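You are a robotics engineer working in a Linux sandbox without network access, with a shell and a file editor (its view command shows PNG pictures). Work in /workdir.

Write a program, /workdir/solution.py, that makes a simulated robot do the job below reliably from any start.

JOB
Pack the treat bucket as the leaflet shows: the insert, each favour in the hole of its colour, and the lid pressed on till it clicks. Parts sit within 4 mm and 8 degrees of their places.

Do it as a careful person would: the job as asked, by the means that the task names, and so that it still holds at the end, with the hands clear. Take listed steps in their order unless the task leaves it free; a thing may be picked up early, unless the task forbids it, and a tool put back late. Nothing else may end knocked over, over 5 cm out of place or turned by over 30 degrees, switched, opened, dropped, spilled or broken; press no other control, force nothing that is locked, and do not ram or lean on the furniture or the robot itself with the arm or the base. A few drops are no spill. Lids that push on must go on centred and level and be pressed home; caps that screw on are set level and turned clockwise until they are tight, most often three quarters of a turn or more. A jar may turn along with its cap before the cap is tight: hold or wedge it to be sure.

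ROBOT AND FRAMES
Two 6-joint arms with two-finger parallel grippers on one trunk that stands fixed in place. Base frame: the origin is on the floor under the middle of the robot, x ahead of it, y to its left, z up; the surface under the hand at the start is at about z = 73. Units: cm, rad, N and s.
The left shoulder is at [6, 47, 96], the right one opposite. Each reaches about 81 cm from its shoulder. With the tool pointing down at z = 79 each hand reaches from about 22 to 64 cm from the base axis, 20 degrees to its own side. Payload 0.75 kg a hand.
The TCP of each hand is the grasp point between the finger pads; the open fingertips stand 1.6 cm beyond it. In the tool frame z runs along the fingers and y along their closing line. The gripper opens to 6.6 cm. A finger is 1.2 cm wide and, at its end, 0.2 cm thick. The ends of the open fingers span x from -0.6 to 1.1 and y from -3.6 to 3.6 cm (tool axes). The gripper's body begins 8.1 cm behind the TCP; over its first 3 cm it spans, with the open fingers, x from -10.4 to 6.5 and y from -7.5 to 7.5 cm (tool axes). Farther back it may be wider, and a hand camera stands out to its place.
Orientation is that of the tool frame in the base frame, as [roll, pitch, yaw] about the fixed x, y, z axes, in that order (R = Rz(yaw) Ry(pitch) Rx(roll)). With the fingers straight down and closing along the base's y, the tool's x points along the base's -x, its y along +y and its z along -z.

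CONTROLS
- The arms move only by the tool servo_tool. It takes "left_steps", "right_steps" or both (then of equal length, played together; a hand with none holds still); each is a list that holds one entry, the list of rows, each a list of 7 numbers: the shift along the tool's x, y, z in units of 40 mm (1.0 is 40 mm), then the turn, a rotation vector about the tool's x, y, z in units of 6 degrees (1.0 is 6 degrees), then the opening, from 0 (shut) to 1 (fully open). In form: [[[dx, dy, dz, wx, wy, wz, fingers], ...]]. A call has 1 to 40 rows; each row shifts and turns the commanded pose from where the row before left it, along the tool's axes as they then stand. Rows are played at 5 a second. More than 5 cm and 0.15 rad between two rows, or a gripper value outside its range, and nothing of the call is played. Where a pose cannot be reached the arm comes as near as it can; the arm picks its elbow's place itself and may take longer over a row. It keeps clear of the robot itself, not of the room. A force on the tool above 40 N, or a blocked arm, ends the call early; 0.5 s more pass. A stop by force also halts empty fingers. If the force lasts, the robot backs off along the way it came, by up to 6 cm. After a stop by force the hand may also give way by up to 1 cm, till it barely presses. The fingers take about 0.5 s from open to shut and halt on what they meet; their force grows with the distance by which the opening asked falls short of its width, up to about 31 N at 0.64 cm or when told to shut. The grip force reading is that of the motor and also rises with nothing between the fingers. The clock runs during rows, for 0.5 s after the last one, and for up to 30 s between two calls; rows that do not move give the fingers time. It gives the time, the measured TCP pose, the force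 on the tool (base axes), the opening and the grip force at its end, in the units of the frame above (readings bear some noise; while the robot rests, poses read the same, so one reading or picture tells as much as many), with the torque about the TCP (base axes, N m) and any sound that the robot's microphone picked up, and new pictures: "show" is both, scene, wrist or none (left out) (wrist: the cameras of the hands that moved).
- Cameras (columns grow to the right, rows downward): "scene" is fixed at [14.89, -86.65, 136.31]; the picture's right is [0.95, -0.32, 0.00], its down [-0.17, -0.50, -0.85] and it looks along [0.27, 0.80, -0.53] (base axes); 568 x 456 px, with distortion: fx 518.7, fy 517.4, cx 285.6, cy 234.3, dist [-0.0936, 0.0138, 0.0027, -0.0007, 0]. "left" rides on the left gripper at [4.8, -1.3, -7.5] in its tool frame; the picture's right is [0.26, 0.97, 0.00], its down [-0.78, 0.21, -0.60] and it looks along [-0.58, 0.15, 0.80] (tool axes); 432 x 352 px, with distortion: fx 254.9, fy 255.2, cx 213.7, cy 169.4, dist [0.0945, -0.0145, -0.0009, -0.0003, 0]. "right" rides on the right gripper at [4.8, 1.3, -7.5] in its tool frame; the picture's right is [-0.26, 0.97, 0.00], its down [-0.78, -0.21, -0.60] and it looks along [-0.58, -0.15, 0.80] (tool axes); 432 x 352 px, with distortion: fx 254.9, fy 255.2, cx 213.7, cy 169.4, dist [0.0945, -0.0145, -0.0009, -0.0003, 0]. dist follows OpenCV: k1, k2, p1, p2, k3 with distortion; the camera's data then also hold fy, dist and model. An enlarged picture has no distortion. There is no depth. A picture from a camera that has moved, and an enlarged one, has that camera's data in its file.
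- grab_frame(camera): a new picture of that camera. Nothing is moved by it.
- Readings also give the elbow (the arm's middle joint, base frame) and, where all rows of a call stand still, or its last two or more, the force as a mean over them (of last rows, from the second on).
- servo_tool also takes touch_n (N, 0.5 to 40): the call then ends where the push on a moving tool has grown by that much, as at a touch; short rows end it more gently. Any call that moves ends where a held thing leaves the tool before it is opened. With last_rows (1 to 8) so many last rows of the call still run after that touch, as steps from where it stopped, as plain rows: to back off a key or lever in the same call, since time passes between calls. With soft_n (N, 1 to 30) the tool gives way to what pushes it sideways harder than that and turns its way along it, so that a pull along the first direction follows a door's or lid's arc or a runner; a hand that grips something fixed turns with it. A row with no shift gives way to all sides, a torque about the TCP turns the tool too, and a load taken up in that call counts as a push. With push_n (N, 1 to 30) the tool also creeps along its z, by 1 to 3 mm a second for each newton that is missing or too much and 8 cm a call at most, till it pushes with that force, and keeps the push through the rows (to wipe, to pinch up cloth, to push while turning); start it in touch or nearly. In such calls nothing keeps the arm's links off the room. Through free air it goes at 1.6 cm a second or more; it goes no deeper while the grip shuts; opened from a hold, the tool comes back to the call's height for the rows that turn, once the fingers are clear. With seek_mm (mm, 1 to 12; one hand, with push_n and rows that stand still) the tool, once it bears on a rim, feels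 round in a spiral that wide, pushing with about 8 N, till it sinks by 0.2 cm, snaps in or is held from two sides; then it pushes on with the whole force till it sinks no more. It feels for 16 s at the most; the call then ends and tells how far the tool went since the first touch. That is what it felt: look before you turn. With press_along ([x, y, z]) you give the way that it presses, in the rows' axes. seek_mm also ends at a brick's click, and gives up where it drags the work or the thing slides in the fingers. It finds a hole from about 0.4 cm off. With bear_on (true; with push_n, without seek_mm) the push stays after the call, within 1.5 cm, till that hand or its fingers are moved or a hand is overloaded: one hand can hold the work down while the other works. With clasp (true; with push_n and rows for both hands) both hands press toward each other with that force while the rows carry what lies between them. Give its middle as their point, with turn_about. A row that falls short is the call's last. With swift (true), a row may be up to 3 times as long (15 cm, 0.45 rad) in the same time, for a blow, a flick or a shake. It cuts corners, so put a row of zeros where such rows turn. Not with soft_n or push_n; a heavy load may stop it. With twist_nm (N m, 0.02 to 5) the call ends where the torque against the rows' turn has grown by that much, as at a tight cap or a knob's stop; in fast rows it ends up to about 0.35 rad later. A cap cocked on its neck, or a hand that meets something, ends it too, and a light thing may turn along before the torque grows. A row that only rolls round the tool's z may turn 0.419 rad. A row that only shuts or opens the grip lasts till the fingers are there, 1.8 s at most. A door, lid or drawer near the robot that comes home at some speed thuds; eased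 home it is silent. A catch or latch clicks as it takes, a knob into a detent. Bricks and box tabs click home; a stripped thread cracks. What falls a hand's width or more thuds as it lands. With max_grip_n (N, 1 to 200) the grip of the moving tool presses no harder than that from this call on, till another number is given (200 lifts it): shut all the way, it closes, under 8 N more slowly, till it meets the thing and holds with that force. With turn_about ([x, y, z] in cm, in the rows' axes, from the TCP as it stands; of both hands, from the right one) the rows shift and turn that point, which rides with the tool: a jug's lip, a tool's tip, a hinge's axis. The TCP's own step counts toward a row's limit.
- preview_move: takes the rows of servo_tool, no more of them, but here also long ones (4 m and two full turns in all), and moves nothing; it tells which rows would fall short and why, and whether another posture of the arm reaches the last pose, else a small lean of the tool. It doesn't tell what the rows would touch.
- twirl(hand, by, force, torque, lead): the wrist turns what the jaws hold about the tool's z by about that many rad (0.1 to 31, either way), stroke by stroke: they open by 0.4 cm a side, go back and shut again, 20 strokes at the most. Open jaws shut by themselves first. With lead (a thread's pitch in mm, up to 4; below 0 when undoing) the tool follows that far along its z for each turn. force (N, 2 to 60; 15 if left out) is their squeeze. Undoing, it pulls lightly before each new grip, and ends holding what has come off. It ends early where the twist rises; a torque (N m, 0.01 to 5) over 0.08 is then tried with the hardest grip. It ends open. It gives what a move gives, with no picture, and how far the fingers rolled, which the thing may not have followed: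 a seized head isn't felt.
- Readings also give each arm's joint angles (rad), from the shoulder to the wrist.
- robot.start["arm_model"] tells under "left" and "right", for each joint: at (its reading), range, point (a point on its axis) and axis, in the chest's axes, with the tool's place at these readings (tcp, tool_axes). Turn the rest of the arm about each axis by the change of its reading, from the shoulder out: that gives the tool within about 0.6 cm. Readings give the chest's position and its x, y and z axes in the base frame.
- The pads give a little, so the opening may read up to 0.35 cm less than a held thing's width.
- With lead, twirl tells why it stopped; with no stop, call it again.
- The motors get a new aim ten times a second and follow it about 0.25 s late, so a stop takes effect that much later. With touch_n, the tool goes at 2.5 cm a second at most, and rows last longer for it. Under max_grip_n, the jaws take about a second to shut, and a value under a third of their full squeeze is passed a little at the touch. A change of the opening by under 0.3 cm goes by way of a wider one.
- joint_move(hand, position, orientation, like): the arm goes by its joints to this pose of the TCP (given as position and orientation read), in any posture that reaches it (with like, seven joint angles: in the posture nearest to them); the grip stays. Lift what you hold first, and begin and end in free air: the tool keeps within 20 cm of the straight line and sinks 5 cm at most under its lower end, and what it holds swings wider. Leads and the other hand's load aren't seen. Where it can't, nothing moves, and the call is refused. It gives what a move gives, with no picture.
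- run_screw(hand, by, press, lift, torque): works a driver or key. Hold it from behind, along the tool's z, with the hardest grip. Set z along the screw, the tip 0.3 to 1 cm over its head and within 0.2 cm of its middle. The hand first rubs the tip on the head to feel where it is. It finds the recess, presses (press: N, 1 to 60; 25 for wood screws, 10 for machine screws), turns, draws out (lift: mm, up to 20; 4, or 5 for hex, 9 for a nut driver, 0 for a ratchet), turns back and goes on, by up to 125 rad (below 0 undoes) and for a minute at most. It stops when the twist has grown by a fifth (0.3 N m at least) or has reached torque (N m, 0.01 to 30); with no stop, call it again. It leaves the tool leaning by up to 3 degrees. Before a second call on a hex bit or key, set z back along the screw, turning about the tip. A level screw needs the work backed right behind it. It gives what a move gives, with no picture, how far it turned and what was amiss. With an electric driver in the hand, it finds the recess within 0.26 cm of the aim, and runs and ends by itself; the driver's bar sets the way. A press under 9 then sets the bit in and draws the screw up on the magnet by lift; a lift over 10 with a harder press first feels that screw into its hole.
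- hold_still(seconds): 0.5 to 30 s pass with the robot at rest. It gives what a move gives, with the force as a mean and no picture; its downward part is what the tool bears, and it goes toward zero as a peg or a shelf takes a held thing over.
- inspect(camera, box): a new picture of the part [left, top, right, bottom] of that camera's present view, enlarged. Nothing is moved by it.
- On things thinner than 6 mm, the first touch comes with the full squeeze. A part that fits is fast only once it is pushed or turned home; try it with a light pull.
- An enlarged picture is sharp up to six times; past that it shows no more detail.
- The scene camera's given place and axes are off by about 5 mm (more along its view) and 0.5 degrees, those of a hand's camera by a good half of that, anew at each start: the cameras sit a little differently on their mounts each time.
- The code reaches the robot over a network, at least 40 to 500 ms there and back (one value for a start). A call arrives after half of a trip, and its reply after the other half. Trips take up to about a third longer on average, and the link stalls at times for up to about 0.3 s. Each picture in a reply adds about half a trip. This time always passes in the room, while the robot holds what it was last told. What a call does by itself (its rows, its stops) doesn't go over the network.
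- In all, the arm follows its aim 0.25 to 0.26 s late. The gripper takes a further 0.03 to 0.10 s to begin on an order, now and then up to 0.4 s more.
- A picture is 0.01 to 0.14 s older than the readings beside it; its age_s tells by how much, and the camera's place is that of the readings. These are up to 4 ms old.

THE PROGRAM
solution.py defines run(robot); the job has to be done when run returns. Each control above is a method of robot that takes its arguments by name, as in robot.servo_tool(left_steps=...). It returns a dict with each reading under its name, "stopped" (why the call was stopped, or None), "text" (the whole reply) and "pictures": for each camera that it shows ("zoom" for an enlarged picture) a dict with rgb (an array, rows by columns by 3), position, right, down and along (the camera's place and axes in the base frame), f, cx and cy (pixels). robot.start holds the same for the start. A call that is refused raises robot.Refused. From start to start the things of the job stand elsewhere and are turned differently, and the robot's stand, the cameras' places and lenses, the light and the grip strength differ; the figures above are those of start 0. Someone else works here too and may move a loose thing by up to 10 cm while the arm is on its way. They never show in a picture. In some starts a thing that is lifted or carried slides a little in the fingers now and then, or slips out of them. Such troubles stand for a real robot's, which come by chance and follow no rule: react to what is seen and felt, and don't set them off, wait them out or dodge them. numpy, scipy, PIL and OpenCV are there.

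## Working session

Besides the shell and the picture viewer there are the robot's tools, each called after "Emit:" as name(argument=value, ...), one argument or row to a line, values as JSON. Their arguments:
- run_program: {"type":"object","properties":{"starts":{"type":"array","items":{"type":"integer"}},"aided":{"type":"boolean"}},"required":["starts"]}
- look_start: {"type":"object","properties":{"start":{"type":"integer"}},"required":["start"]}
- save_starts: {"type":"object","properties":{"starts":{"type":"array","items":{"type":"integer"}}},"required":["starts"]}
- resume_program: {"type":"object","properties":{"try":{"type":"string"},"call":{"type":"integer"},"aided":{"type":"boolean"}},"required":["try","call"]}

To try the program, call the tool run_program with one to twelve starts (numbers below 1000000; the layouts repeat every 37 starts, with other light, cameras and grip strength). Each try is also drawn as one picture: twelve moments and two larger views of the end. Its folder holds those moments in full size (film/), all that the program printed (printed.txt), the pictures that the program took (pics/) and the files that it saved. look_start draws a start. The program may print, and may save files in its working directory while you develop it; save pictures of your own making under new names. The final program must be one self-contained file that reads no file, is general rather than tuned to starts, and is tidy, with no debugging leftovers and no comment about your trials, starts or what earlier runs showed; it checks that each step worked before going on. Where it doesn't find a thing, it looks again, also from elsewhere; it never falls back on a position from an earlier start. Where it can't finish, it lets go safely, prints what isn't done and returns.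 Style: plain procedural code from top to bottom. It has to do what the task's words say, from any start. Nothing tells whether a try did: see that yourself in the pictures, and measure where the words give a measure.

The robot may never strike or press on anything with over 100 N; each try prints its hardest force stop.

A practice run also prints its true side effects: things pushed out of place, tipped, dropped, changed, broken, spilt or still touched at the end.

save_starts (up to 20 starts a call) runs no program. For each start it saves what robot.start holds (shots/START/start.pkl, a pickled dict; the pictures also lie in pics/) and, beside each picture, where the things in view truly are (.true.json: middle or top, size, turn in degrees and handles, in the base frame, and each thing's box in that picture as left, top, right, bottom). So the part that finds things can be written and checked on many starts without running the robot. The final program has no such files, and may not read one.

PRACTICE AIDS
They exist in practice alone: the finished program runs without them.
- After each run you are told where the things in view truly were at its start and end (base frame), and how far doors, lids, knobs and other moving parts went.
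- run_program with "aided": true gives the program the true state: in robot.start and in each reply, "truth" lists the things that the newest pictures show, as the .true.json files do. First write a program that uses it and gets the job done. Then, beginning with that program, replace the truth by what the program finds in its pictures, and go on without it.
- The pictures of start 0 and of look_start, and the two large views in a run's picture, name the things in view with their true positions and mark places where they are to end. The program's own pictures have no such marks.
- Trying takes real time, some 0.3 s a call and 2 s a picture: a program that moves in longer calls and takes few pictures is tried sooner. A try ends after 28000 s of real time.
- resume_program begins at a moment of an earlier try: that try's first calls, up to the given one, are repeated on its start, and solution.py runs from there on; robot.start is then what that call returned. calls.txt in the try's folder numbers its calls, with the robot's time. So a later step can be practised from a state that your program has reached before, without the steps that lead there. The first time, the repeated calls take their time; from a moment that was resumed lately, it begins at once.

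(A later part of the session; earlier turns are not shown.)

```bash
cd /workdir && cat src/30_vision.py src/35_find.py
```

```text
# ---------------------------------------------------------------- pictures

def section(size, is_round, grow=0.0):
    """The outline of a part seen along its length, anticlockwise."""
    a, b = size[0] / 2 + grow, size[1] / 2 + grow
    if is_round:
        return circle(a, n=36 if a < 5 else 120)
    corners = rectangle(a, b)
    return np.linspace(corners, np.roll(corners, -1, 0), 9, endpoint=False, axis=1).reshape(-1, 3)


def hole_of(name):
    """A favour's hole in the insert's frame."""
    return turn("z", FAVOURS[name]["hole"] * 2 * np.pi / 5) @ shift(HOLE_CIRCLE, 0, DISC_HEIGHT)


def skin(name):
    """Points all over the sides of a thing."""
    return np.vstack([section(size, is_round)[::3] + [0, 0, z] for size, is_round in PARTS[name]
                      for z in np.linspace(0, size[2], int(size[2] / 1.8) + 2)])


def lens_pose(hand, q, errors):
    """A camera's pose for joint readings and errors of the joints, the camera's mount and the arm's base."""
    return (shift(*ARM[hand]["shoulder"]) @ nudge(errors[12:]) @ chain(hand, q + errors[:6])
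            @ ARM[hand]["mount"] @ nudge(errors[6:12]))


def eye(shot):
    """Where the camera truly was for a picture."""
    return lens_pose(shot["hand"], shot["q"], ARM[shot["hand"]]["errors"])


def pixels(lens, points):
    """Where points given in a camera's frame fall in its picture."""
    return points[..., :2] / np.maximum(points[..., 2:], 0.1) * lens["f"] + [lens["cx"], lens["cy"]]


def look(hand, points=None, near=None):
    """Take a picture with a hand's camera, enlarged on these points if any are given. near names a thing that is
    known to be in it."""
    arm = ARM[hand]
    full = np.array(arm["lens"]["rgb"].shape[1::-1])
    low, high = np.zeros(2), full
    if points is not None:
        spots = np.clip(pixels(arm["lens"], carry(inv(lens_pose(hand, arm["q"], arm["errors"])), points)), 0, full)
        half = np.clip(np.max((spots.max(0) - spots.min(0) + 24) / full), 0.2, 1) * full / 2
        middle = np.clip((spots.max(0) + spots.min(0)) / 2, half, full - half)
        low, high = middle - half, middle + half
    picture = WORK["robot"].inspect(camera=hand, box=[int(v) for v in (*low, *high)])["pictures"]["zoom"]
    held = {arm["holds"]: tool(hand) @ arm["grasp"]} if arm["holds"] else {}
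    return dict(hand=hand, q=arm["q"], width=arm["width"], held=held, near=near or arm["holds"], maps={},
                **{key: picture[key] for key in ("rgb", "f", "cx", "cy")})


def layer(shot, kind):
    """A map of a picture: its "rgb", where it is "open" to view, or how well it shows a colour."""
    maps, balance = shot["maps"], ARM[shot["hand"]]["balance"]
    if kind in maps:
        return maps[kind]
    if kind == "rgb":
        made = cv2.GaussianBlur(shot["rgb"].astype(np.float32), (0, 0), 0.7) * np.float32(balance / 255)
    elif kind == "hsv":
        made = cv2.split(cv2.cvtColor(layer(shot, "rgb"), cv2.COLOR_RGB2HSV))
    elif kind == "open":
        made = np.ones(shot["rgb"].shape[:2], np.float32)
        to_camera = inv(ARM[shot["hand"]]["mount"] @ nudge(ARM[shot["hand"]]["errors"][6:12]))
        for finger in finger_corners(shot["width"]):
            cv2.fillConvexPoly(made, cv2.convexHull(pixels(shot, carry(to_camera, finger)).astype(np.int32)), 0)
    elif kind == "white":
        _, saturation, value = layer(shot, "hsv")
        made = ramp(saturation, 0.38, 0.26) * ramp(value, 0.3, 0.42) * (1 - layer(shot, "mat"))
    else:
        hue, saturation, value = layer(shot, "hsv")
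        middle, width, least = COLOURS[kind]
        made = (ramp(abs((hue - middle + 180) % 360 - 180), 1.3 * width, 0.9 * width)
                * ramp(saturation, 0.7 * least, least) * ramp(value, 0.07, 0.13))
    maps[kind] = made
    return made


def sample(shot, kind, spots):
    """A map's values at pixels; zero outside the picture."""
    image = layer(shot, kind)
    flat = np.resize(spots.astype(np.float32), (spots.size // 2048 + 1, 1024, 2))
    values = cv2.remap(image, flat, None, cv2.INTER_LINEAR).reshape(-1, *image.shape[2:])
    return values[:spots.size // 2].reshape(spots.shape[:-1] + image.shape[2:])


# ---------------------------------------------------------------- measuring by edges

def sides_of(polygon):
    """The middle, the direction and the outward normal of each side."""
    along = np.roll(polygon, -1, 0) - polygon
    way = along / np.linalg.norm(along, axis=1, keepdims=True)
    return polygon + along / 2, way, np.cross(way, [0, 0, 1])


def prism_edges(size, is_round, viewpoint, bottom=0.0, stripes=()):
    """The silhouette of an upright part, and the borders of its white stripes."""
    up, rounding = np.array([0.0, 0.0, 1.0]), 0.05 if is_round else 0.0
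    polygon = section(size, is_round)
    middles, way, out = sides_of(polygon)
    sight = viewpoint - middles
    before = np.sum(sight * out, 1)
    facing = before / np.linalg.norm(sight[:, :2], axis=1) * (before.max() > 0.7)     # end on, no side shows
    edges = []
    for z, sign in ((bottom, -1), (size[2], 1)):
        rim = (facing > 0) != (sign * (viewpoint[2] - z) > 0)
        edges.append(((middles + z * up - rounding * (out + sign * up))[rim], way[rim], out[rim] + sign * up))
    heights = np.arange(bottom + 0.4, size[2] - (1.6 if is_round and stripes else 0.2), 0.4)[:, None] * up
    for i in np.flatnonzero((facing > 0) != np.roll(facing > 0, 1)):
        edges.append((polygon[i] + heights, up + 0 * heights, out[i] + out[i - 1] + 0 * heights))
    front = (facing > 0.3) & (abs(out[:, 1]) * size[1] < 1.1 * size[0])     # narrow faces are plain
    for low, high in stripes:
        edges += [(middles[front] + z * up, way[front], sign * up + 0 * way[front]) for z, sign in ((low, 1), (high, -1))]
    return [np.vstack(column) for column in zip(*edges)]


def outline(name, viewpoint):
    """A thing's edges in its own frame: lists of the colour inside, points, directions and outward directions."""
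    if name == "insert":
        return [(favour["colour"], *sides_of(carry(hole_of(other), section(*PARTS[other][0], RING_WIDTH))))
                for other, favour in FAVOURS.items()]
    if name == "bucket":
        return [("white", *sides_of(circle(RIM_RADIUS, RIM_HEIGHT - 0.15, 120)))]
    if name == "lid":
        ring, knob = PARTS["lid"]
        middles, way, out = sides_of(circle(ring[0][0] / 2 - 0.65, ring[0][2], 60))
        return [("orange", *prism_edges(*ring, viewpoint)), ("orange", middles, way, -out),
                ("green", *prism_edges(*knob, viewpoint, bottom=ring[0][2]))]
    size, is_round = PARTS[name][0]
    if name == "holder":
        return [("wood", *prism_edges(size, is_round, viewpoint))]
    label = (0.4, size[2] - 1.6) if is_round else (0.0, size[2])
    stripes = np.interp([[0.099, 0.144], [0.877, 0.902]], [0, 1], label).tolist()
    return [(FAVOURS[name]["colour"], *prism_edges(size, is_round, viewpoint, stripes=stripes))]


def unhidden(name, points, viewpoint, things):
    """Which of these points on a thing the other things leave in sight."""
    ways = viewpoint - points
    ways /= np.linalg.norm(ways, axis=1, keepdims=True)
    rays = points[:, None] + np.arange(0.3, 15, 0.6)[:, None] * ways[:, None]
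    gaps = [gap_to_thing(rays, other, pose, slice(other == name, None)) for other, pose in things.items()
            if other != "lid" and (other != name or name == "insert")]
    return np.min([np.ones(rays.shape[:2]), *gaps], (0, 2)) > 0


def edge_planes(name, shot, camera, pose, reach):
    """Look for a thing's edges within reach cm. Gives, per edge point in view, the point, the plane through the
    camera in which the picture has it, and whether it was found there."""
    to_camera, columns = inv(camera) @ pose, []
    for colour, points, way, out in outline(name, inv(to_camera)[:3, 3]):
        rays = carry(to_camera, points)
        normals = np.cross(rays, way @ to_camera[:3, :3].T)
        normals *= np.sign(np.sum(normals * (out @ to_camera[:3, :3].T), 1, keepdims=True))
        across = normals[:, :2] / np.maximum(np.linalg.norm(normals[:, :2], axis=1, keepdims=True), 1e-9)
        spots = pixels(shot, rays)
        shown = sample(shot, "open", spots[:, None] + [[-4], [4]] * across[:, None]).min(1) > 0.9
        shown[shown] = unhidden(name, carry(pose, points[shown]), camera[:3, 3], {**POSE, **shot["held"], name: pose})
        if not shown.any():
            continue
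        points, across, spots = points[shown], across[shown], spots[shown]
        span = int(np.clip(reach * shot["f"] / np.median(rays[shown, 2]), 2, 60))
        offsets = np.arange(-span - 3, span + 4)
        line = spots[:, None] + offsets[:, None] * across[:, None]
        rgb, inside = np.sqrt(sample(shot, "rgb", line)), sample(shot, colour, line)
        if name == shot["near"] and name in FAVOURS:      # where it is seen at a slant, its gloss hides its colour
            inside = np.maximum(inside, 0.3)
        steps = np.linalg.norm(rgb[:, 2:] - rgb[:, :-2], axis=2)
        peaks = (steps[:, 2:-2] >= steps[:, 1:-3]) & (steps[:, 2:-2] > steps[:, 3:-1])
        merit = peaks * np.minimum(steps[:, 2:-2], 0.15) * np.maximum(inside[:, :-6], inside[:, 1:-5]) * (1 - 0.7 * inside[:, 6:])
        k, i = np.argmax(merit * (1 - 0.5 * abs(offsets[3:-3]) / span), 1), np.arange(len(points))
        a, b, c = steps[i, k + 1], steps[i, k + 2], steps[i, k + 3]
        edge = spots + (offsets[k + 3] + np.clip(0.5 * (a - c) / np.minimum(a - 2 * b + c, -1e-6), -1, 1))[:, None] * across
        planes = np.c_[across, -np.sum(across * (edge - [shot["cx"], shot["cy"]]), 1) / shot["f"]]
        planes = (planes / np.linalg.norm(planes, axis=1, keepdims=True)) @ camera[:3, :3].T
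        columns.append((points, np.c_[planes, -planes @ camera[:3, 3]], merit[i, k] > 0.015))
    return [np.concatenate(column) for column in zip(*columns)] or [np.zeros((0, 3)), np.zeros((0, 4)), np.zeros(0, bool)]


def fit(name, shots, guess, spread, reach=0.8):
    """Refine a pose on the edges in some pictures. spread tells how far each of its six steps may be off the guess.
    Gives the pose, the share of the edges in view that bear it out, and the uncertainty of the six steps."""
    pose, cameras, prior = guess, [eye(shot) for shot in shots], np.diag(1 / np.square(spread))
    coarse = max(np.linalg.norm(guess[:3, 3] - camera[:3, 3]) / shot["f"] for camera, shot in zip(cameras, shots))
    for within in np.maximum(reach * np.array([1, 0.8, 0.6, 0.4, 0.25, 0.15]), max(0.15, 2 * coarse)):
        points, planes, found = [np.concatenate(column) for column in zip(
            *[edge_planes(name, shot, camera, pose, within) for camera, shot in zip(cameras, shots)])]
        for _ in range(5):
            miss = np.sum(planes[:, :3] * carry(pose, points), 1) + planes[:, 3]
            normals = planes[:, :3] @ pose[:3, :3]
            slopes = np.c_[normals, np.cross(points, normals)]
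            weighted = slopes.T * found / (1 + (miss / (within / 4)) ** 2) ** 2 / (within / 4) ** 2
            doubt = np.linalg.inv(weighted @ slopes + prior)
            pose = pose @ nudge(-doubt @ (weighted @ miss + prior @ steps_of(inv(guess) @ pose)))
    support = np.sum(found & (abs(miss) < max(0.06, coarse))) / max(len(found), 40)
    return pose, support, np.sqrt(np.diag(doubt))


# ---------------------------------------------------------------- finding things

def probes(name):
    """Where a thing shows which colour (weight above zero) or does not: lists of colour, weight and points."""
    if name == "insert":
        return [(favour["colour"], 0.2, carry(hole_of(other), section(*PARTS[other][0], RING_WIDTH / 2)[::3]))
                for other, favour in FAVOURS.items()]
    if name == "bucket":
        return [("white", 1, circle(RIM_RADIUS - 0.6, RIM_HEIGHT, 24)), ("white", -0.9, circle(RIM_RADIUS + 0.8, RIM_HEIGHT, 24)),
                ("orange", 0.6, circle(RIM_RADIUS - 0.7, RIM_HEIGHT - 4, 12))]
    size, is_round = PARTS[name][0]
    if name == "lid":
        return [("orange", 0.7, circle(size[0] / 2 - 0.3, size[2], 24)), ("orange", -0.7, circle(size[0] / 2 - 2, size[2], 12)),
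                ("mat", 0.15, circle(size[0] / 2 + 2, 0, 12)), ("green", 0.15, circle(0.3, 2.5, 3))]
    if name == "holder":
        return [("wood", 1, section(size, False, -0.7) + [0, 0, size[2]]), ("wood", -1, section(size, False, 1.2))]
    colour, radius = FAVOURS[name]["colour"], size[0] / 2
    core = np.vstack([circle(0.5 * radius, z, 3) for z in np.linspace(0.6, size[2] - 0.3, 8)])
    around = np.vstack([circle(size[1] / 2 + 1.5, z, 6) for z in np.linspace(-1, size[2] + 1, 4)])
    return [(colour, 1.3, core), (colour, -0.8, around)]


def likeness(shots, pattern, places, turned):
    """How well the pictures show a pattern of probes, turned one way, at each of these places."""
    total = np.zeros(len(places))
    for colour, weight, points in pattern:
        points, shown, hits = places[:, None] + carry(turned, points), 0, 0
        for shot in shots:
            spots = pixels(shot, carry(inv(eye(shot)), points))
            in_view = sample(shot, "open", spots)
            shown, hits = shown + in_view.mean(1), hits + (in_view * sample(shot, colour, spots)).mean(1)
        total += weight * hits / np.maximum(shown, 0.8)
    return total


def search(name, shots, places, turns):
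    """The likeliest poses among all these places and turns, as (likeness, pose)."""
    pattern, found = probes(name), []
    first = [(pattern[0][0], 1, pattern[0][2][::7])]
    for turned in turns:
        kept = places[np.argsort(-likeness(shots, first, places, turned))[:1200]]
        scores = likeness(shots, pattern, kept, turned)
        found += [(scores[i], shift(*kept[i]) @ turned) for i in np.argsort(-scores)[:150]]
    return found


def ring_pairs(shot):
    """Poses of the insert that put two of its rings on two patches of their colours, as (likeness, pose)."""
    camera, patches, found = eye(shot), [], []
    drop = BOARD_Z + DISC_HEIGHT - camera[2, 3]
    for name, favour in FAVOURS.items():
        mask = (layer(shot, favour["colour"]) > 0.4).astype(np.uint8)
        for x, y, w, h, area in cv2.connectedComponentsWithStats(mask)[2][1:]:
            ray = camera[:3, :3] @ [(x + w / 2 - shot["cx"]) / shot["f"], (y + h / 2 - shot["cy"]) / shot["f"], 1]
            if area > 15 and 1.5 < max(w, h) / shot["f"] * drop / ray[2] < 7:
                patches.append((complex(*hole_of(name)[:2, 3]), complex(*ray[:2]) * drop / ray[2]))
    for (a, p), (b, q) in itertools.combinations(patches, 2):
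        if a != b and 0.78 < abs((q - p) / (b - a)) < 1.25:
            scale, yaw = abs((q - p) / (b - a)), np.angle((q - p) / (b - a))
            middle = p / scale - a * np.exp(1j * yaw)
            place = camera[:3, 3] + [middle.real, middle.imag, drop / scale - DISC_HEIGHT]
            found.append((likeness([shot], probes("insert"), place[None], turn("z", yaw))[0], shift(*place) @ turn("z", yaw)))
    return found


def stands(pose):
    return pose[2, 2] > 0.97


def leeway(name, pose, slack=1.5):
    """How far a thing at rest may be from a guess of its pose: by slack sideways, but little in height and tilt."""
    upward = abs(pose[2, :3]) > 0.7
    spread = np.r_[np.where(upward, 0.25 if stands(pose) else 0.6, slack), np.where(upward, 0.3, 0.015 if stands(pose) else 0.06)]
    return spread * [1, 1, 1, 1, 1, 0.01 if PARTS[name][0][1] and name != "insert" else 1]


def variants(name, pose):
    """The turns and flips of a thing that look much alike from afar."""
    size, is_round = PARTS[name][0]
    if name == "insert" and name in WORK["packed"]:
        return list(pose @ turn("z", np.arange(36) * np.pi / 18))
    if name not in FAVOURS or (is_round and stands(pose)):
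        return [pose]
    if stands(pose):
        return list(pose @ turn("z", np.arange(6) * np.pi / (12 if size[0] == size[1] else 6)))
    ends = [pose, pose @ shift(z=size[2]) @ turn("x", np.pi)]
    return ends + [end @ turn("z", np.pi / 2) for end in ends if size[0] != size[1]]


def best_fit(name, shots, guesses, spread=None):
    """Fit the likeliest distinct guesses. Gives the pose with the most support, and that support."""
    tried, results = [], [(None, 0.0)]
    for score, pose in sorted(guesses, key=lambda guess: -guess[0]):
        ends = carry(pose, np.array([[0, 0, 0], [3, 0, 10]]))
        if score < 0.25 or len(tried) == 4 or max(support for _, support in results) > 0.8:
            break
        if all(np.abs(ends - other).max() > 1.2 for other in tried):
            tried.append(ends)
            results += [fit(name, shots, guess, leeway(name, guess) if spread is None else spread, 1.0)[:2]
                        for guess in variants(name, pose)]
    return max(results, key=lambda result: result[1])


def locate(name, shots, near=None):
    """Search pictures for a thing, standing or else lying, anywhere or near a place. Gives its pose or None."""
    x, y = mesh(np.arange(14, 76, 0.6), np.arange(-64, 60, 0.6))
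    places, (size, _) = np.c_[x, y, np.full(len(x), BOARD_Z)], PARTS[name][0]
    if "holder" in POSE:
        on_board = carry(inv(POSE["holder"] @ shift(*BOARD_FROM_HOLDER)), places)
        places = places[(abs(on_board[:, 0]) < BOARD_SIZE[0] / 2) & (gap_to_room(places + [0, 0, 4]) > 0)]
    if near is not None:
        places = places[np.linalg.norm(places[:, :2] - near[:2], axis=1) < 22]
    if name == "insert":
        pose, support = best_fit(name, shots, sum(map(ring_pairs, shots), []), [1.5, 1.5, 3, 0.1, 0.1, 0.2])
    elif name == "holder":
        pose, support = best_fit(name, shots, search(name, shots, places[::2], turn("z", np.arange(-0.48, 0.5, 0.06))))
    else:
        pose, support = best_fit(name, shots, search(name, shots, places, [np.eye(4)]))
    if name in FAVOURS and support < 0.7:
        lying = turn("z", np.arange(16) * np.pi / 16) @ turn("y", np.pi / 2) @ shift(z=-size[2] / 2)
        other = best_fit(name, shots, search(name, shots, places + [0, 0, size[0] / 2 - 0.4], lying))
        pose, support = max((pose, support), other, key=lambda result: result[1])
    dbg('locate', name, None if pose is None else pose[:3, 3], None if pose is None else pose[:3, 2], float(support))
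    return pose if support > 0.4 else None


# ---------------------------------------------------------------- calibrating

def balance_colours(shot, pose):
    """Set a camera's white balance by the insert's dark disc."""
    spots = pixels(shot, carry(inv(eye(shot)) @ pose, circle(7.0, DISC_HEIGHT)))
    gains = DISC_COLOUR / np.median(sample(shot, "rgb", spots)[sample(shot, "open", spots) > 0.9], 0)
    ARM[shot["hand"]]["balance"] *= (gains / gains.mean()) ** 0.5


def calibrate(sightings):
    """Fit both arms' errors and the insert's place to its sightings: (hand, joint readings, the insert in the camera's
    frame, its uncertainty). Tells whether they agree, as they do unless the insert has been moved in between."""
    hands, angles, seen, doubts = (np.array(column) for column in zip(*sightings))
    doubts = np.hypot(doubts, [0.02, 0.02, 0.03, 0.001, 0.001, 0.001])
    usual = np.tile([0.01, 0.005, 0.007, 0.04, 0.04, 0.04, 0.2, 0.2, 0.35, 0.004, 0.004, 0.004,
                     0.6, 0.6, 0.6, 0.005, 0.005, 0.005], 2)

    def residuals(x):
        cameras = np.zeros_like(seen)
        for hand, errors in zip(HANDS, x[:36].reshape(2, 18)):
            cameras[hands == hand] = lens_pose(hand, angles[hands == hand], errors)
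        misfits = steps_of(inv(shift(*x[36:38], BOARD_Z) @ turn("z", x[38])) @ cameras @ seen) / doubts
        return np.r_[np.ravel(misfits / (1 + np.mean(misfits ** 2, 1, keepdims=True) / 9) ** 0.25), x[:36] / usual]

    x = np.r_[ARM["left"]["errors"], ARM["right"]["errors"], POSE["insert"][:2, 3], yaw_of(POSE["insert"])]
    result = least_squares(residuals, x, x_scale="jac", max_nfev=20)
    dbg('calib', hands[-1], np.sqrt(np.mean(result.fun[:-36].reshape(-1, 6) ** 2, 1)), float(abs(result.fun[-36:]).max()), float(np.sum(result.fun[-36:] ** 2)), result.x[36:])
    if np.mean(result.fun[:-36].reshape(-1, 6) ** 2, 1).max() > 16 or abs(result.fun[-36:]).max() > 5:
        return False
    for hand, errors in zip(HANDS, result.x[:36].reshape(2, 18)):
        ARM[hand].update(errors=errors, base=shift(*ARM[hand]["shoulder"]) @ nudge(errors[12:]))
    POSE["insert"] = shift(*result.x[36:38], BOARD_Z) @ turn("z", result.x[38])
    return True
```

```bash
cd /workdir && cat src/40_plan.py src/42_look.py src/45_choose.py
```

```text
# ---------------------------------------------------------------- keeping clear

def gap_to_part(points, size, is_round):
    """The distance from points to an upright part; below zero inside it."""
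    x, y, z = np.moveaxis(points, -1, 0)
    beyond = np.stack(([np.hypot(x, y) - size[0] / 2] if is_round else [abs(x) - size[0] / 2, abs(y) - size[1] / 2])
                      + [abs(z - size[2] / 2) - size[2] / 2])
    return np.linalg.norm(np.maximum(beyond, 0), axis=0) + np.minimum(beyond.max(0), 0)


def gap_to_thing(points, name, pose, parts=slice(None)):
    points = carry(inv(pose), points)
    if name == "bucket":
        radius, z = np.hypot(points[..., 0], points[..., 1]), points[..., 2]
        wall = np.interp(z, [0, RIM_HEIGHT], [FLOOR_RADIUS, RIM_RADIUS - 0.15])
        return np.hypot(radius - wall, np.maximum(z - RIM_HEIGHT + 0.15, 0)) - 0.15
    return np.min([np.full(points.shape[:-1], 99.0)] + [gap_to_part(points, *part) for part in PARTS[name][parts]], 0)


def gap_to_room(points):
    """The distance to the table, the board, the leaflet and the robot's stand. Until the board is found, anything
    may stand on the table."""
    x, z = points[..., 0], points[..., 2]
    stand = np.maximum(x - STAND[0], z - STAND[1])
    if "holder" not in POSE:
        return np.min([stand, z - BOARD_Z - 16, np.maximum(55 - x, z - BOARD_Z - 29)], 0)
    board = carry(inv(POSE["holder"] @ shift(*BOARD_FROM_HOLDER, -BOARD_SIZE[2])), points)
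    leaflet = carry(inv(POSE["holder"] @ shift(*LEAFLET_FROM_HOLDER)), points)
    before = leaflet[..., 2] * np.sin(LEAFLET_LEAN) - (leaflet[..., 0] + LEAFLET_SIZE[0] / 2) * np.cos(LEAFLET_LEAN)
    return np.min([stand, board[..., 2], gap_to_part(board, BOARD_SIZE, False),
                   np.maximum(gap_to_part(leaflet, LEAFLET_SIZE, False), before) - 0.7], 0)


def gripper_gap(poses, opening, gripped=None):
    """How far the gripper stays from everything at each pose, the part that it grips aside."""
    z = np.linspace(FINGER[-1, 0], FINGER[0, 0], 10)
    x0, x1, y0, y1 = (np.interp(z, FINGER[::-1, 0], column) for column in FINGER[::-1, 1:].T)
    balls = np.vstack([BODY] + [np.c_[x, side * (opening / 2 + y), z, 0 * z]
                                for x in (x0, (x0 + x1) / 2, x1) for y in (y0, y1) for side in (1, -1)])
    points = carry(poses, balls[:, :3])
    gaps = [gap_to_thing(points, name, pose, slice(-1 if name == gripped else None)) for name, pose in POSE.items()]
    return (np.min([gap_to_room(points), *gaps], 0) - balls[:, 3]).min(-1)


def thing_gap(name, poses):
    """How far a thing would stay from the other things at each pose."""
    points = carry(poses, skin(name))
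    return np.min([gap_to_thing(points, other, pose) for other, pose in POSE.items() if other != name], (0, -1))


def path_gap(hand, path):
    arm, poses = ARM[hand], forward(hand, path)
    gaps = gripper_gap(poses, max(arm["opening"], arm["width"]))
    if arm["holds"]:
        load = poses @ arm["grasp"]
        gaps = np.min([gaps, thing_gap(arm["holds"], load), gap_to_room(carry(load, skin(arm["holds"]))).min(-1)], 0)
    return gaps


def rise(hand, pose, heights):
    """Joint angles that take the lowest point straight up from a pose, the tool leaning as its reach demands."""
    tip = carry(pose, lowest_point(hand)[None])[0]
    about = shift(*tip) @ turn("z", bearing(hand, pose[:3, 3] - WRIST_TO_TCP * pose[:3, 2]))
    leans = about @ turn("y", -np.arange(0, 0.9, 0.01)) @ inv(about) @ pose
    choices = shift(z=heights)[:, None] @ leans
    reach = stretch(hand, choices)
    most = max(UPPER_ARM + FOREARM - 1.0, stretch(hand, pose) + 0.01)
    return inverse(hand, choices[np.arange(len(heights)), np.argmin(np.maximum(reach, most), 1)])


def route(hand, goal):
    """The lowest way up over all things, across and down to a pose that keeps well clear; a short way may be straight.
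    Gives its joint angles, or None."""
    start, best = tool(hand), (-0.3, None)
    ends = carry(np.array([start, goal]), lowest_point(hand)[None])[:, 0]
    tips, short = ends[:, 2], np.linalg.norm(ends[0, :2] - ends[1, :2]) < 1.5
    for level in [-np.inf] * int(short) + list(np.arange(CLEAR_Z, BOARD_Z + 39, 2.5)):
        up, down = (rise(hand, pose, np.linspace(0, height, int(height / 1.2) + 2))
                    for pose, height in zip((start, goal), np.maximum(level - tips, 0)))
        n = int(np.max(abs(down[-1] - up[-1]) / [0.03, 0.03, 0.04, 0.07, 0.06, 0.09])) + 2
        path = np.vstack([up, np.linspace(up[-1], down[-1], n), down[::-1]])
        gaps = path_gap(hand, path)
        tips_on_way = carry(forward(hand, path), lowest_point(hand)[None])[:, 0]
        wanted = np.full(len(path), 2.0)
        for end in (0, -1):     # near its ends the way need only be as free as they are
            aside = np.linalg.norm((tips_on_way - tips_on_way[end])[:, :2], axis=1) + 5 * abs(path - path[end])[:, 5]
            wanted = np.minimum(wanted, min(gaps[end] - 0.1, 0.15) + 0.5 * aside)
        spare = np.min(gaps - wanted) - 9 * (abs(path[:, 3:]).max() > 3.0)
        if spare >= 0:
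            return path
        best = max(best, (spare, path), key=lambda choice: choice[0])
    return best[1]


def travel(hand, goal):
    """Take the tool to a pose, gently at both ends. Tells whether it got there."""
    if ARM[hand]["adrift"] and path_gap(hand, joints(hand)[None])[0] > 1:
        take_over(hand)
    path = route(hand, goal)
    if path is None:
        dbg('NO ROUTE', hand, goal[:3, 3])
        return False
    marks = carry(forward(hand, path), np.array([lowest_point(hand), [0, 0, -WRIST_TO_TCP], [15, 0, -10], [0, 15, -10]]))
    lengths = np.linalg.norm(np.diff(marks, axis=0), axis=-1).max(1) + 1e-9
    gone = np.r_[0, np.cumsum(lengths)]
    pace = np.clip(0.8 + 0.5 * np.minimum(gone, gone[-1] - gone), 0, 3.5)
    pace = np.minimum(pace, 1.0 + 0.8 * np.maximum(path_gap(hand, path), 0))
    rows = np.r_[0, np.cumsum(lengths / pace[1:])]
    times = np.linspace(0, rows[-1], int(rows[-1]) + 2)[1:]
    return follow(hand, np.stack([np.interp(times, rows, column) for column in path.T], 1))[0]


def park(hand):
    """Draw a hand back to its own side, with its camera on the bucket."""
    place, turned = ARM[hand]["shoulder"] + [24, 3 * SIDE[hand], 12], pointing(0.1 * SIDE[hand])
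    if "bucket" in POSE:
        x, y, z = POSE["bucket"][:3, 3] + [0, 0, RIM_HEIGHT - 4] - place
        turned = pointing(np.arctan2(y, x), np.clip(np.arctan2(np.hypot(x, y), -z) - 0.45, 0, 0.8))
    goal = shift(*place) @ turned
    return np.abs(inverse(hand, goal) - joints(hand)).max() < 0.15 or travel(hand, goal)


def other_hand(hand):
    return HANDS[hand == "left"]


# ---------------------------------------------------------------- looking round

def survey(hand, aside=0.0):
    """Pictures of a hand's half of the table from several places."""
    shots = []
    park(other_hand(hand))
    for radius, turned, lean in ([(27, 0.2, -0.1), (42, 0.6, -0.05), (33, 1.05, -0.15)]):
        yaw = SIDE[hand] * (turned + aside)
        goal = shift(*ARM[hand]["shoulder"]) @ turn("z", yaw) @ shift(radius, 0, 14) @ pointing(0, lean)
        if travel(hand, goal):
            shots.append(look(hand))
    return shots


def views_of(hand, points, distances, count=1500):
    """Random poses in which a hand can stand and has all these points in its picture, clear of its fingers."""
    arm, middle, draw = ARM[hand], points.mean(0), WORK["dice"].uniform
    turns = (pointing(bearing(hand, middle) + draw(-0.6, 0.6, count), draw(-0.3, 0.8, count)) @ turn("z", draw(-1.8, 1.8, count)))
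    rays = np.c_[draw(-0.15, 0.15, count), draw(-0.4, 0.0, count), np.ones(count)]
    ahead = carry(arm["mount"], rays / np.linalg.norm(rays, axis=1, keepdims=True) * draw(*distances, (count, 1)))
    poses = shift(*(middle - carry(turns, ahead[:, None])[:, 0]).T) @ turns
    poses = poses[(ease(hand, poses) > 1.5) & (inverse(hand, poses)[:, 4] > 0.3)]
    blank = dict(arm["lens"], hand=hand, width=arm["width"], maps={})
    poses = poses[sample(blank, "open", pixels(blank, carry(inv(poses @ arm["mount"]), points))).mean(1) > 0.95]
    return poses[gripper_gap(poses, FULL_OPENING) > 3]


def calibrate_on_insert(hand, sightings):
    """Add sightings of the insert from unlike poses. Tells whether there were enough, and they agree."""
    park(other_hand(hand))
    taken, misses, used = 0, 0, [joints(hand)]
    while taken < 7 and misses < 4:
        poses = views_of(hand, carry(POSE["insert"], circle(6.8, DISC_HEIGHT, 12)), (24, 40))
        if not len(poses):
            break
        angles, pose = inverse(hand, poses), None
        best = np.argmax(np.linalg.norm((angles[:, None] - used) * [2, 1.5, 1, 1, 1, 0.7], axis=-1).min(1))
        used.append(angles[best])
        if travel(hand, poses[best]):
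            shot = look(hand, carry(POSE["insert"], circle(8.0 if taken > 1 else 11.0, DISC_HEIGHT, 12)))
            pose = locate("insert", [shot])
        if pose is not None:
            pose, support, doubt = fit("insert", [shot], pose, [1, 1, 3, 0.1, 0.1, 0.1], 0.4)
            sighting = (hand, shot["q"], inv(eye(shot)) @ pose, doubt)
            if support > 0.5 and calibrate(sightings + [sighting]):
                sightings.append(sighting)
                balance_colours(shot, pose)
                taken += 1
                continue
        misses += 1
    return taken == 7


def symmetries(name):
    """The turns about its length that leave a thing looking the same."""
    size, is_round = PARTS[name][0]
    count = 24 if is_round else 4 if size[0] == size[1] else 2
    return turn("z", np.arange(count) * 2 * np.pi / count)


def record(name, pose):
    """Note where a thing is now. What is packed in it has gone along."""
    packed = WORK["packed"]
    if name == "bucket" and np.linalg.norm((pose - POSE[name])[:2, 3]) > 1.5:
        for other in packed:
            POSE[other] = shift(*(pose - POSE[name])[:2, 3]) @ POSE[other]
    if name == "insert":
        for other in packed[1:]:
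            POSE[other] = pose @ inv(POSE[name]) @ POSE[other]
    POSE[name] = pose


def close_up(hand, name):
    return look(hand, carry(POSE[name], skin(name) * [1.15, 1.15, 1]), name)


def sight(name, shots, any_turn=True):
    """Measure a thing in some pictures. Tells whether it was seen about where it was thought to be."""
    known, results = POSE[name], []
    for guess in variants(name, known) if any_turn else [known]:
        pose, support, _ = fit(name, shots, guess, leeway(name, guess, 1.0))
        results.append((pose, support + 0.01 * (not results)))
        if stands(guess) and support > 0.85:
            break
    pose, support = max(results, key=lambda result: result[1])
    if not PARTS[name][0][1]:
        pose = max(pose @ symmetries(name), key=lambda alike: alike[:3, 0] @ known[:3, 0])
    dbg('sight', shots[0]['hand'], name, [s['id'] for s in shots], (pose - known)[:3, 3], np.degrees(steps_of(inv(known) @ pose)[3:]), np.array([r[1] for r in results])[:6])
    if support > 0.55:
        record(name, pose)
    return support > 0.55


def view(hand, name, like, earlier):
    """Go where a thing shows well, near to some joint angles and away from the earlier pictures' places.
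    Tells whether there was such a pose."""
    pose, size = POSE[name], PARTS[name][0][0]
    points = skin(name) if name in FAVOURS else np.vstack([edges[1] for edges in outline(name, np.array([0, 0, 60.0]))])[::4]
    poses = views_of(hand, carry(pose, points), (22, 38), 4000)
    poses = poses[carry(poses, lowest_point(hand)[None])[:, 0, 2] > CLEAR_Z]
    places = (poses @ ARM[hand]["mount"])[:, :3, 3]
    ways = carry(inv(pose), places) - points.mean(0)
    ways /= np.linalg.norm(ways, axis=1, keepdims=True)
    costs = 0.3 * np.linalg.norm((inverse(hand, poses) - like) * [2, 1.5, 1, 1, 1, 0.4], axis=1)
    if name in FAVOURS:     # its label shows only from the side
        costs += ramp(np.hypot(ways[:, 0], ways[:, 1] * (size[0] == size[1])), 0.55, 0.1)
    for shot in earlier:
        costs += ramp(np.linalg.norm(places - eye(shot)[:3, 3], axis=1), 16, 0)
    order = np.argsort(costs)[:100]
    shown = np.array([unhidden(name, carry(pose, points), places[i], POSE).mean() for i in order])
    return len(order) > 0 and travel(hand, poses[order[np.argmin(costs[order] - 2 * shown)]])


def examine(hand, name, like=None):
    """Measure a thing from above; one that lies, or does not show well, from several sides. Tells whether it was seen."""
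    shots, seen = [], False
    park(other_hand(hand))
    for _ in range(3):
        if view(hand, name, joints(hand) if like is None else like, shots):
            shots.append(close_up(hand, name))
            seen = sight(name, shots[-1:] if stands(POSE[name]) else shots)
            if seen and stands(POSE[name]):
                break
    return seen


def free_hand(place):
    """The empty hand that is nearest to a place."""
    return min(HANDS, key=lambda hand: (bool(ARM[hand]["holds"]), np.linalg.norm(ARM[hand]["shoulder"] - place)))


def look_about(place):
    """Pictures of the surroundings of a place, from three sides."""
    hand, shots = free_hand(place), []
    park(other_hand(hand))
    set_opening(hand, FULL_OPENING)
    poses = views_of(hand, circle(9, BOARD_Z + 4, 8) + place * [1, 1, 0], (34, 48), 4000)
    costs = np.linalg.norm(inverse(hand, poses) - joints(hand), axis=1)
    for _ in range(min(len(poses), 3)):
        pose = poses[np.argmin(costs)]
        costs += 5 * ramp(np.linalg.norm((poses - pose)[:, :3, 3], axis=1), 20, 0)
        if travel(hand, pose):
            shots.append(look(hand))
    return shots


def find_again(name, place):
    """Look for a thing that is no longer at a place: near there, then all over the table. Tells whether it was found."""
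    for aside in (None, 0.0, 0.2, -0.2):
        if aside is None:
            pose = locate(name, look_about(place), place)
        else:
            pose = locate(name, [shot for hand in HANDS if not ARM[hand]["holds"] for shot in survey(hand, aside)])
        if pose is not None:
            POSE.setdefault(name, pose)
            record(name, pose)
            if examine(free_hand(pose[:3, 3]), name):
                return True
    return False


def check(name):
    """Measure a thing anew, searching for it if need be. Tells whether it was found."""
    place = POSE[name][:3, 3]
    hand = free_hand(place)
    found = examine(hand, name) or find_again(name, place)
    return found and (name != "bucket" or not WORK["packed"] or examine(hand, "insert"))


def all_in_place(hand):
    """Check on the loose things with both cameras, and find again one that has been moved. Tells whether none was."""
    shots = [look(other_hand(hand), carry(POSE["bucket"], circle(RIM_RADIUS + 11, RIM_HEIGHT, 12))), look(hand)]
    for name, known in list(POSE.items()):
        showing = [shot for shot in shots if len(edge_planes(name, shot, eye(shot), known, 0.3)[2]) > 40]
        if name == "holder" or name in WORK["packed"] or not showing:
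            continue
        support = max(fit(name, [shot], known, leeway(name, known), 1.0)[1] for shot in showing)
        if name == 'bucket': dbg('watch', [s['id'] for s in showing], float(support))
        pose = locate(name, shots, known[:3, 3]) if support < 0.35 else None
        if pose is not None and np.linalg.norm((pose - known)[:2, 3]) > 1.5:
            dbg('MOVED', name, (pose - known)[:3, 3], [s['id'] for s in shots])
            record(name, pose)
            check(name)
            return False
    return True


# ---------------------------------------------------------------- choosing grips and places

def grip_width(name, grips):
    size, is_round = PARTS[name][-1]
    return np.full(grips.shape[:-2], size[0]) if is_round else abs(grips[..., 0, 1]) * size[0] + abs(grips[..., 1, 1]) * size[1]


def grips_on(name):
    """The ways to grip a thing, as tool poses in its frame; how far each leans from its length, and each one's cost."""
    size, is_round = PARTS[name][-1]
    yaws = np.arange(24) * np.pi / 12 if is_round else np.arange(4) * np.pi / 2
    if stands(POSE[name]):
        yaw, lean, depth, back = mesh(yaws, np.radians(np.arange(-20, 66, 5)), [0.8] if name == "lid" else [1.3, 0.7], [0, 0.8])
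        costs = 2.0 * (depth < 0.8) + 3 * back
    else:
        leans = np.radians(np.arange(45, 136, 15))
        yaw, lean, depth, back = mesh(yaws, np.r_[leans, -leans], [2, 3.5, size[2] / 2, size[2] - 2], [0, 0.4, 0.8, 1.1])
        costs = 0.5 * back + 0.1 * depth
    grips = shift(z=size[2] - depth) @ pointing(yaw, lean) @ shift(-0.25, 0, -back)
    heights = (POSE[name] @ grips)[:, 2, 1:3]
    usable = (abs(heights[:, 0]) < 0.2) & (heights[:, 1] < -0.4)
    return grips[usable], lean[usable], (costs + 3 * (1 + heights[:, 1]) * (not stands(POSE[name])))[usable]


def strain(hand, poses):
    """The cost of holding the arm in each pose."""
    spare, q = ease(hand, poses), inverse(hand, poses)
    return np.where(spare > 0, 2 * ramp(spare, 2.5, 0) + 0.1 * abs(q[..., 5]) + 0.2 * abs(q[..., 3]), np.inf)


def crowding(name, poses, openings):
    """The cost of having the gripper so near to other things, at each pose and on the way down to it."""
    gaps = np.zeros(len(poses))
    for opening in np.unique(openings.round(1)):
        alike = openings.round(1) == opening
        gaps[alike] = gripper_gap(shift(z=np.array([0, 2, 4.5]))[:, None] @ poses[alike], opening, name).min(0)
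    return np.where(gaps > 0.02, 4 * ramp(gaps, 1.2, 0) ** 2, np.inf)


def packing_shoulder():
    """The shoulder that is nearer to the bucket."""
    return min((arm["shoulder"] for arm in ARM.values()), key=lambda place: np.linalg.norm(place - POSE["bucket"][:3, 3]))


def final_places(name):
    """The poses, all equally right, in which a thing is packed; their costs; and the height from which it has to come
    straight down."""
    if name in FAVOURS:
        place = POSE["insert"] @ hole_of(name) @ shift(z=INSERT_FLOOR - DISC_HEIGHT)
    else:
        place = shift(*POSE["bucket"][:2, 3], BOARD_Z + (BUCKET_FLOOR if name == "insert" else RIM_HEIGHT - LID_OVERLAP))
    places = place @ symmetries(name)
    costs = np.zeros(len(places))
    if name == "insert":    # the boxes can be gripped in few ways only, so their holes had better be near
        boxes = sum(places @ hole_of(other) for other, favour in FAVOURS.items() if not favour["round"]) / 2
        costs = 0.7 * np.maximum(np.linalg.norm((boxes[:, :3, 3] - packing_shoulder())[:, :2], axis=1) - 50, 0)
    return places, costs - costs.min(), 2.0 if name == "lid" else DISC_HEIGHT + 1


def resting_places(name, lying=None):
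    """The like for free places on the board, upright or lying as in a pose, from which the hand that is nearer to the
    bucket can take a thing."""
    size, bucket = PARTS[name][0][0], POSE["bucket"][:3, 3]
    radius, room, posture = size[1] / 2, 1.0 if name == "insert" else 2.5, np.eye(4)
    if lying is not None:
        on_edge = abs(lying[2, 1]) > abs(lying[2, 0])
        radius, room = size[2] / 2, 5.0
        posture = shift(z=size[int(on_edge)] / 2) @ turn("y", np.pi / 2) @ shift(z=-radius) @ turn("z", on_edge * np.pi / 2)
        posture = max(posture @ symmetries(name), key=lambda alike: alike[2, :2] @ lying[2, :2])
    x, y = mesh(*[np.arange(radius + 2 - side / 2, side / 2 - radius - 2, 1.5) for side in BOARD_SIZE[:2]])
    places = POSE["holder"] @ shift(*BOARD_FROM_HOLDER) @ shift(x, y)
    places = shift(places[:, 0, 3], places[:, 1, 3], BOARD_Z)
    reach, way = (np.linalg.norm((places[:, :3, 3] - place)[:, :2], axis=1) for place in (packing_shoulder(), bucket))
    gaps = np.minimum(thing_gap(name, places) + size[1] / 2 - radius, gap_to_room(carry(places, circle(radius, 8, 12))).min(-1))
    costs = 0.4 * np.maximum(reach - 54, 0) + 3 * ramp(gaps, room + 3.5, room) + 0.03 * way
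    kept = np.flatnonzero((gaps > room) & (way > RIM_RADIUS) & (reach < 68))
    kept = kept[WORK["dice"].permutation(len(kept))[:150]]
    turns = turn("z", np.arange(24) * np.pi / 12) @ posture
    return (places[kept, None] @ turns).reshape(-1, 4, 4), np.repeat(costs[kept], 24), 1.0


def best_way(hand, name, grips, grip_costs, places, place_costs, height):
    """The cheapest pair of a grip and a place to put a thing with it, as (cost, grip, place)."""
    costs = np.stack([place_costs + cost + np.maximum(strain(hand, places @ grip), strain(hand, shift(z=height) @ places @ grip))
                      for grip, cost in zip(grips, grip_costs)], 1)
    order, best = np.argsort(costs, None), (np.inf, None, None)
    for first in range(0, min(len(order), 6000), 300):
        i, j = np.unravel_index(order[first:first + 300], costs.shape)
        if costs[i[0], j[0]] >= best[0]:
            break
        full = costs[i, j] + crowding(name, places[i] @ grips[j], grip_width(name, grips[j]) + 0.8)
        k = np.argmin(full)
        best = min(best, (full[k], grips[j[k]], places[i[k]]), key=lambda way: way[0])
    return best


def choose(name, reluctance):
    """How to move a thing next: (cost, hand, grip, place, whether that is its final place). reluctance is the cost of
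    setting it down on the way."""
    grips, leans, grip_costs = grips_on(name)
    final_costs = (leans / 0.15) ** 2 + 99 * ((leans < -0.3) | (leans > 0.6))
    if name in FAVOURS:     # its foot hides behind its top at one end of the range, and leaves the picture at the other
        final_costs += 99 * (leans < -0.2) + 8 * (leans > 0.1)
    resting_costs = reluctance + 1.5 * abs(leans) + (leans < 0) + 99 * (grips[:, 2, 3] < 6.5) * (name in FAVOURS)
    aims = [(True, final_places(name), final_costs), (False, resting_places(name), resting_costs)]
    if not stands(POSE[name]):
        aims.append((False, resting_places(name, POSE[name]), reluctance + 15.0))
    ways = [(np.inf, None, None, None, False)]
    for hand in HANDS:
        costs = grip_costs + strain(hand, POSE[name] @ grips)
        can = np.isfinite(costs)
        costs[can] += crowding(name, POSE[name] @ grips[can], grip_width(name, grips[can]) + 1.6)
        for final, places, extra in aims:
            kept = np.argsort(costs + extra)[:400 if final else 50]
            kept = kept[(costs + extra)[kept] < min(90, *(way[0] for way in ways))]
            if len(kept) and len(places[0]):
                cost, grip, place = best_way(hand, name, grips[kept], (costs + extra)[kept], *places)
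                ways.append((cost, hand, grip, place, final))
    return min(ways, key=lambda way: way[0])
```

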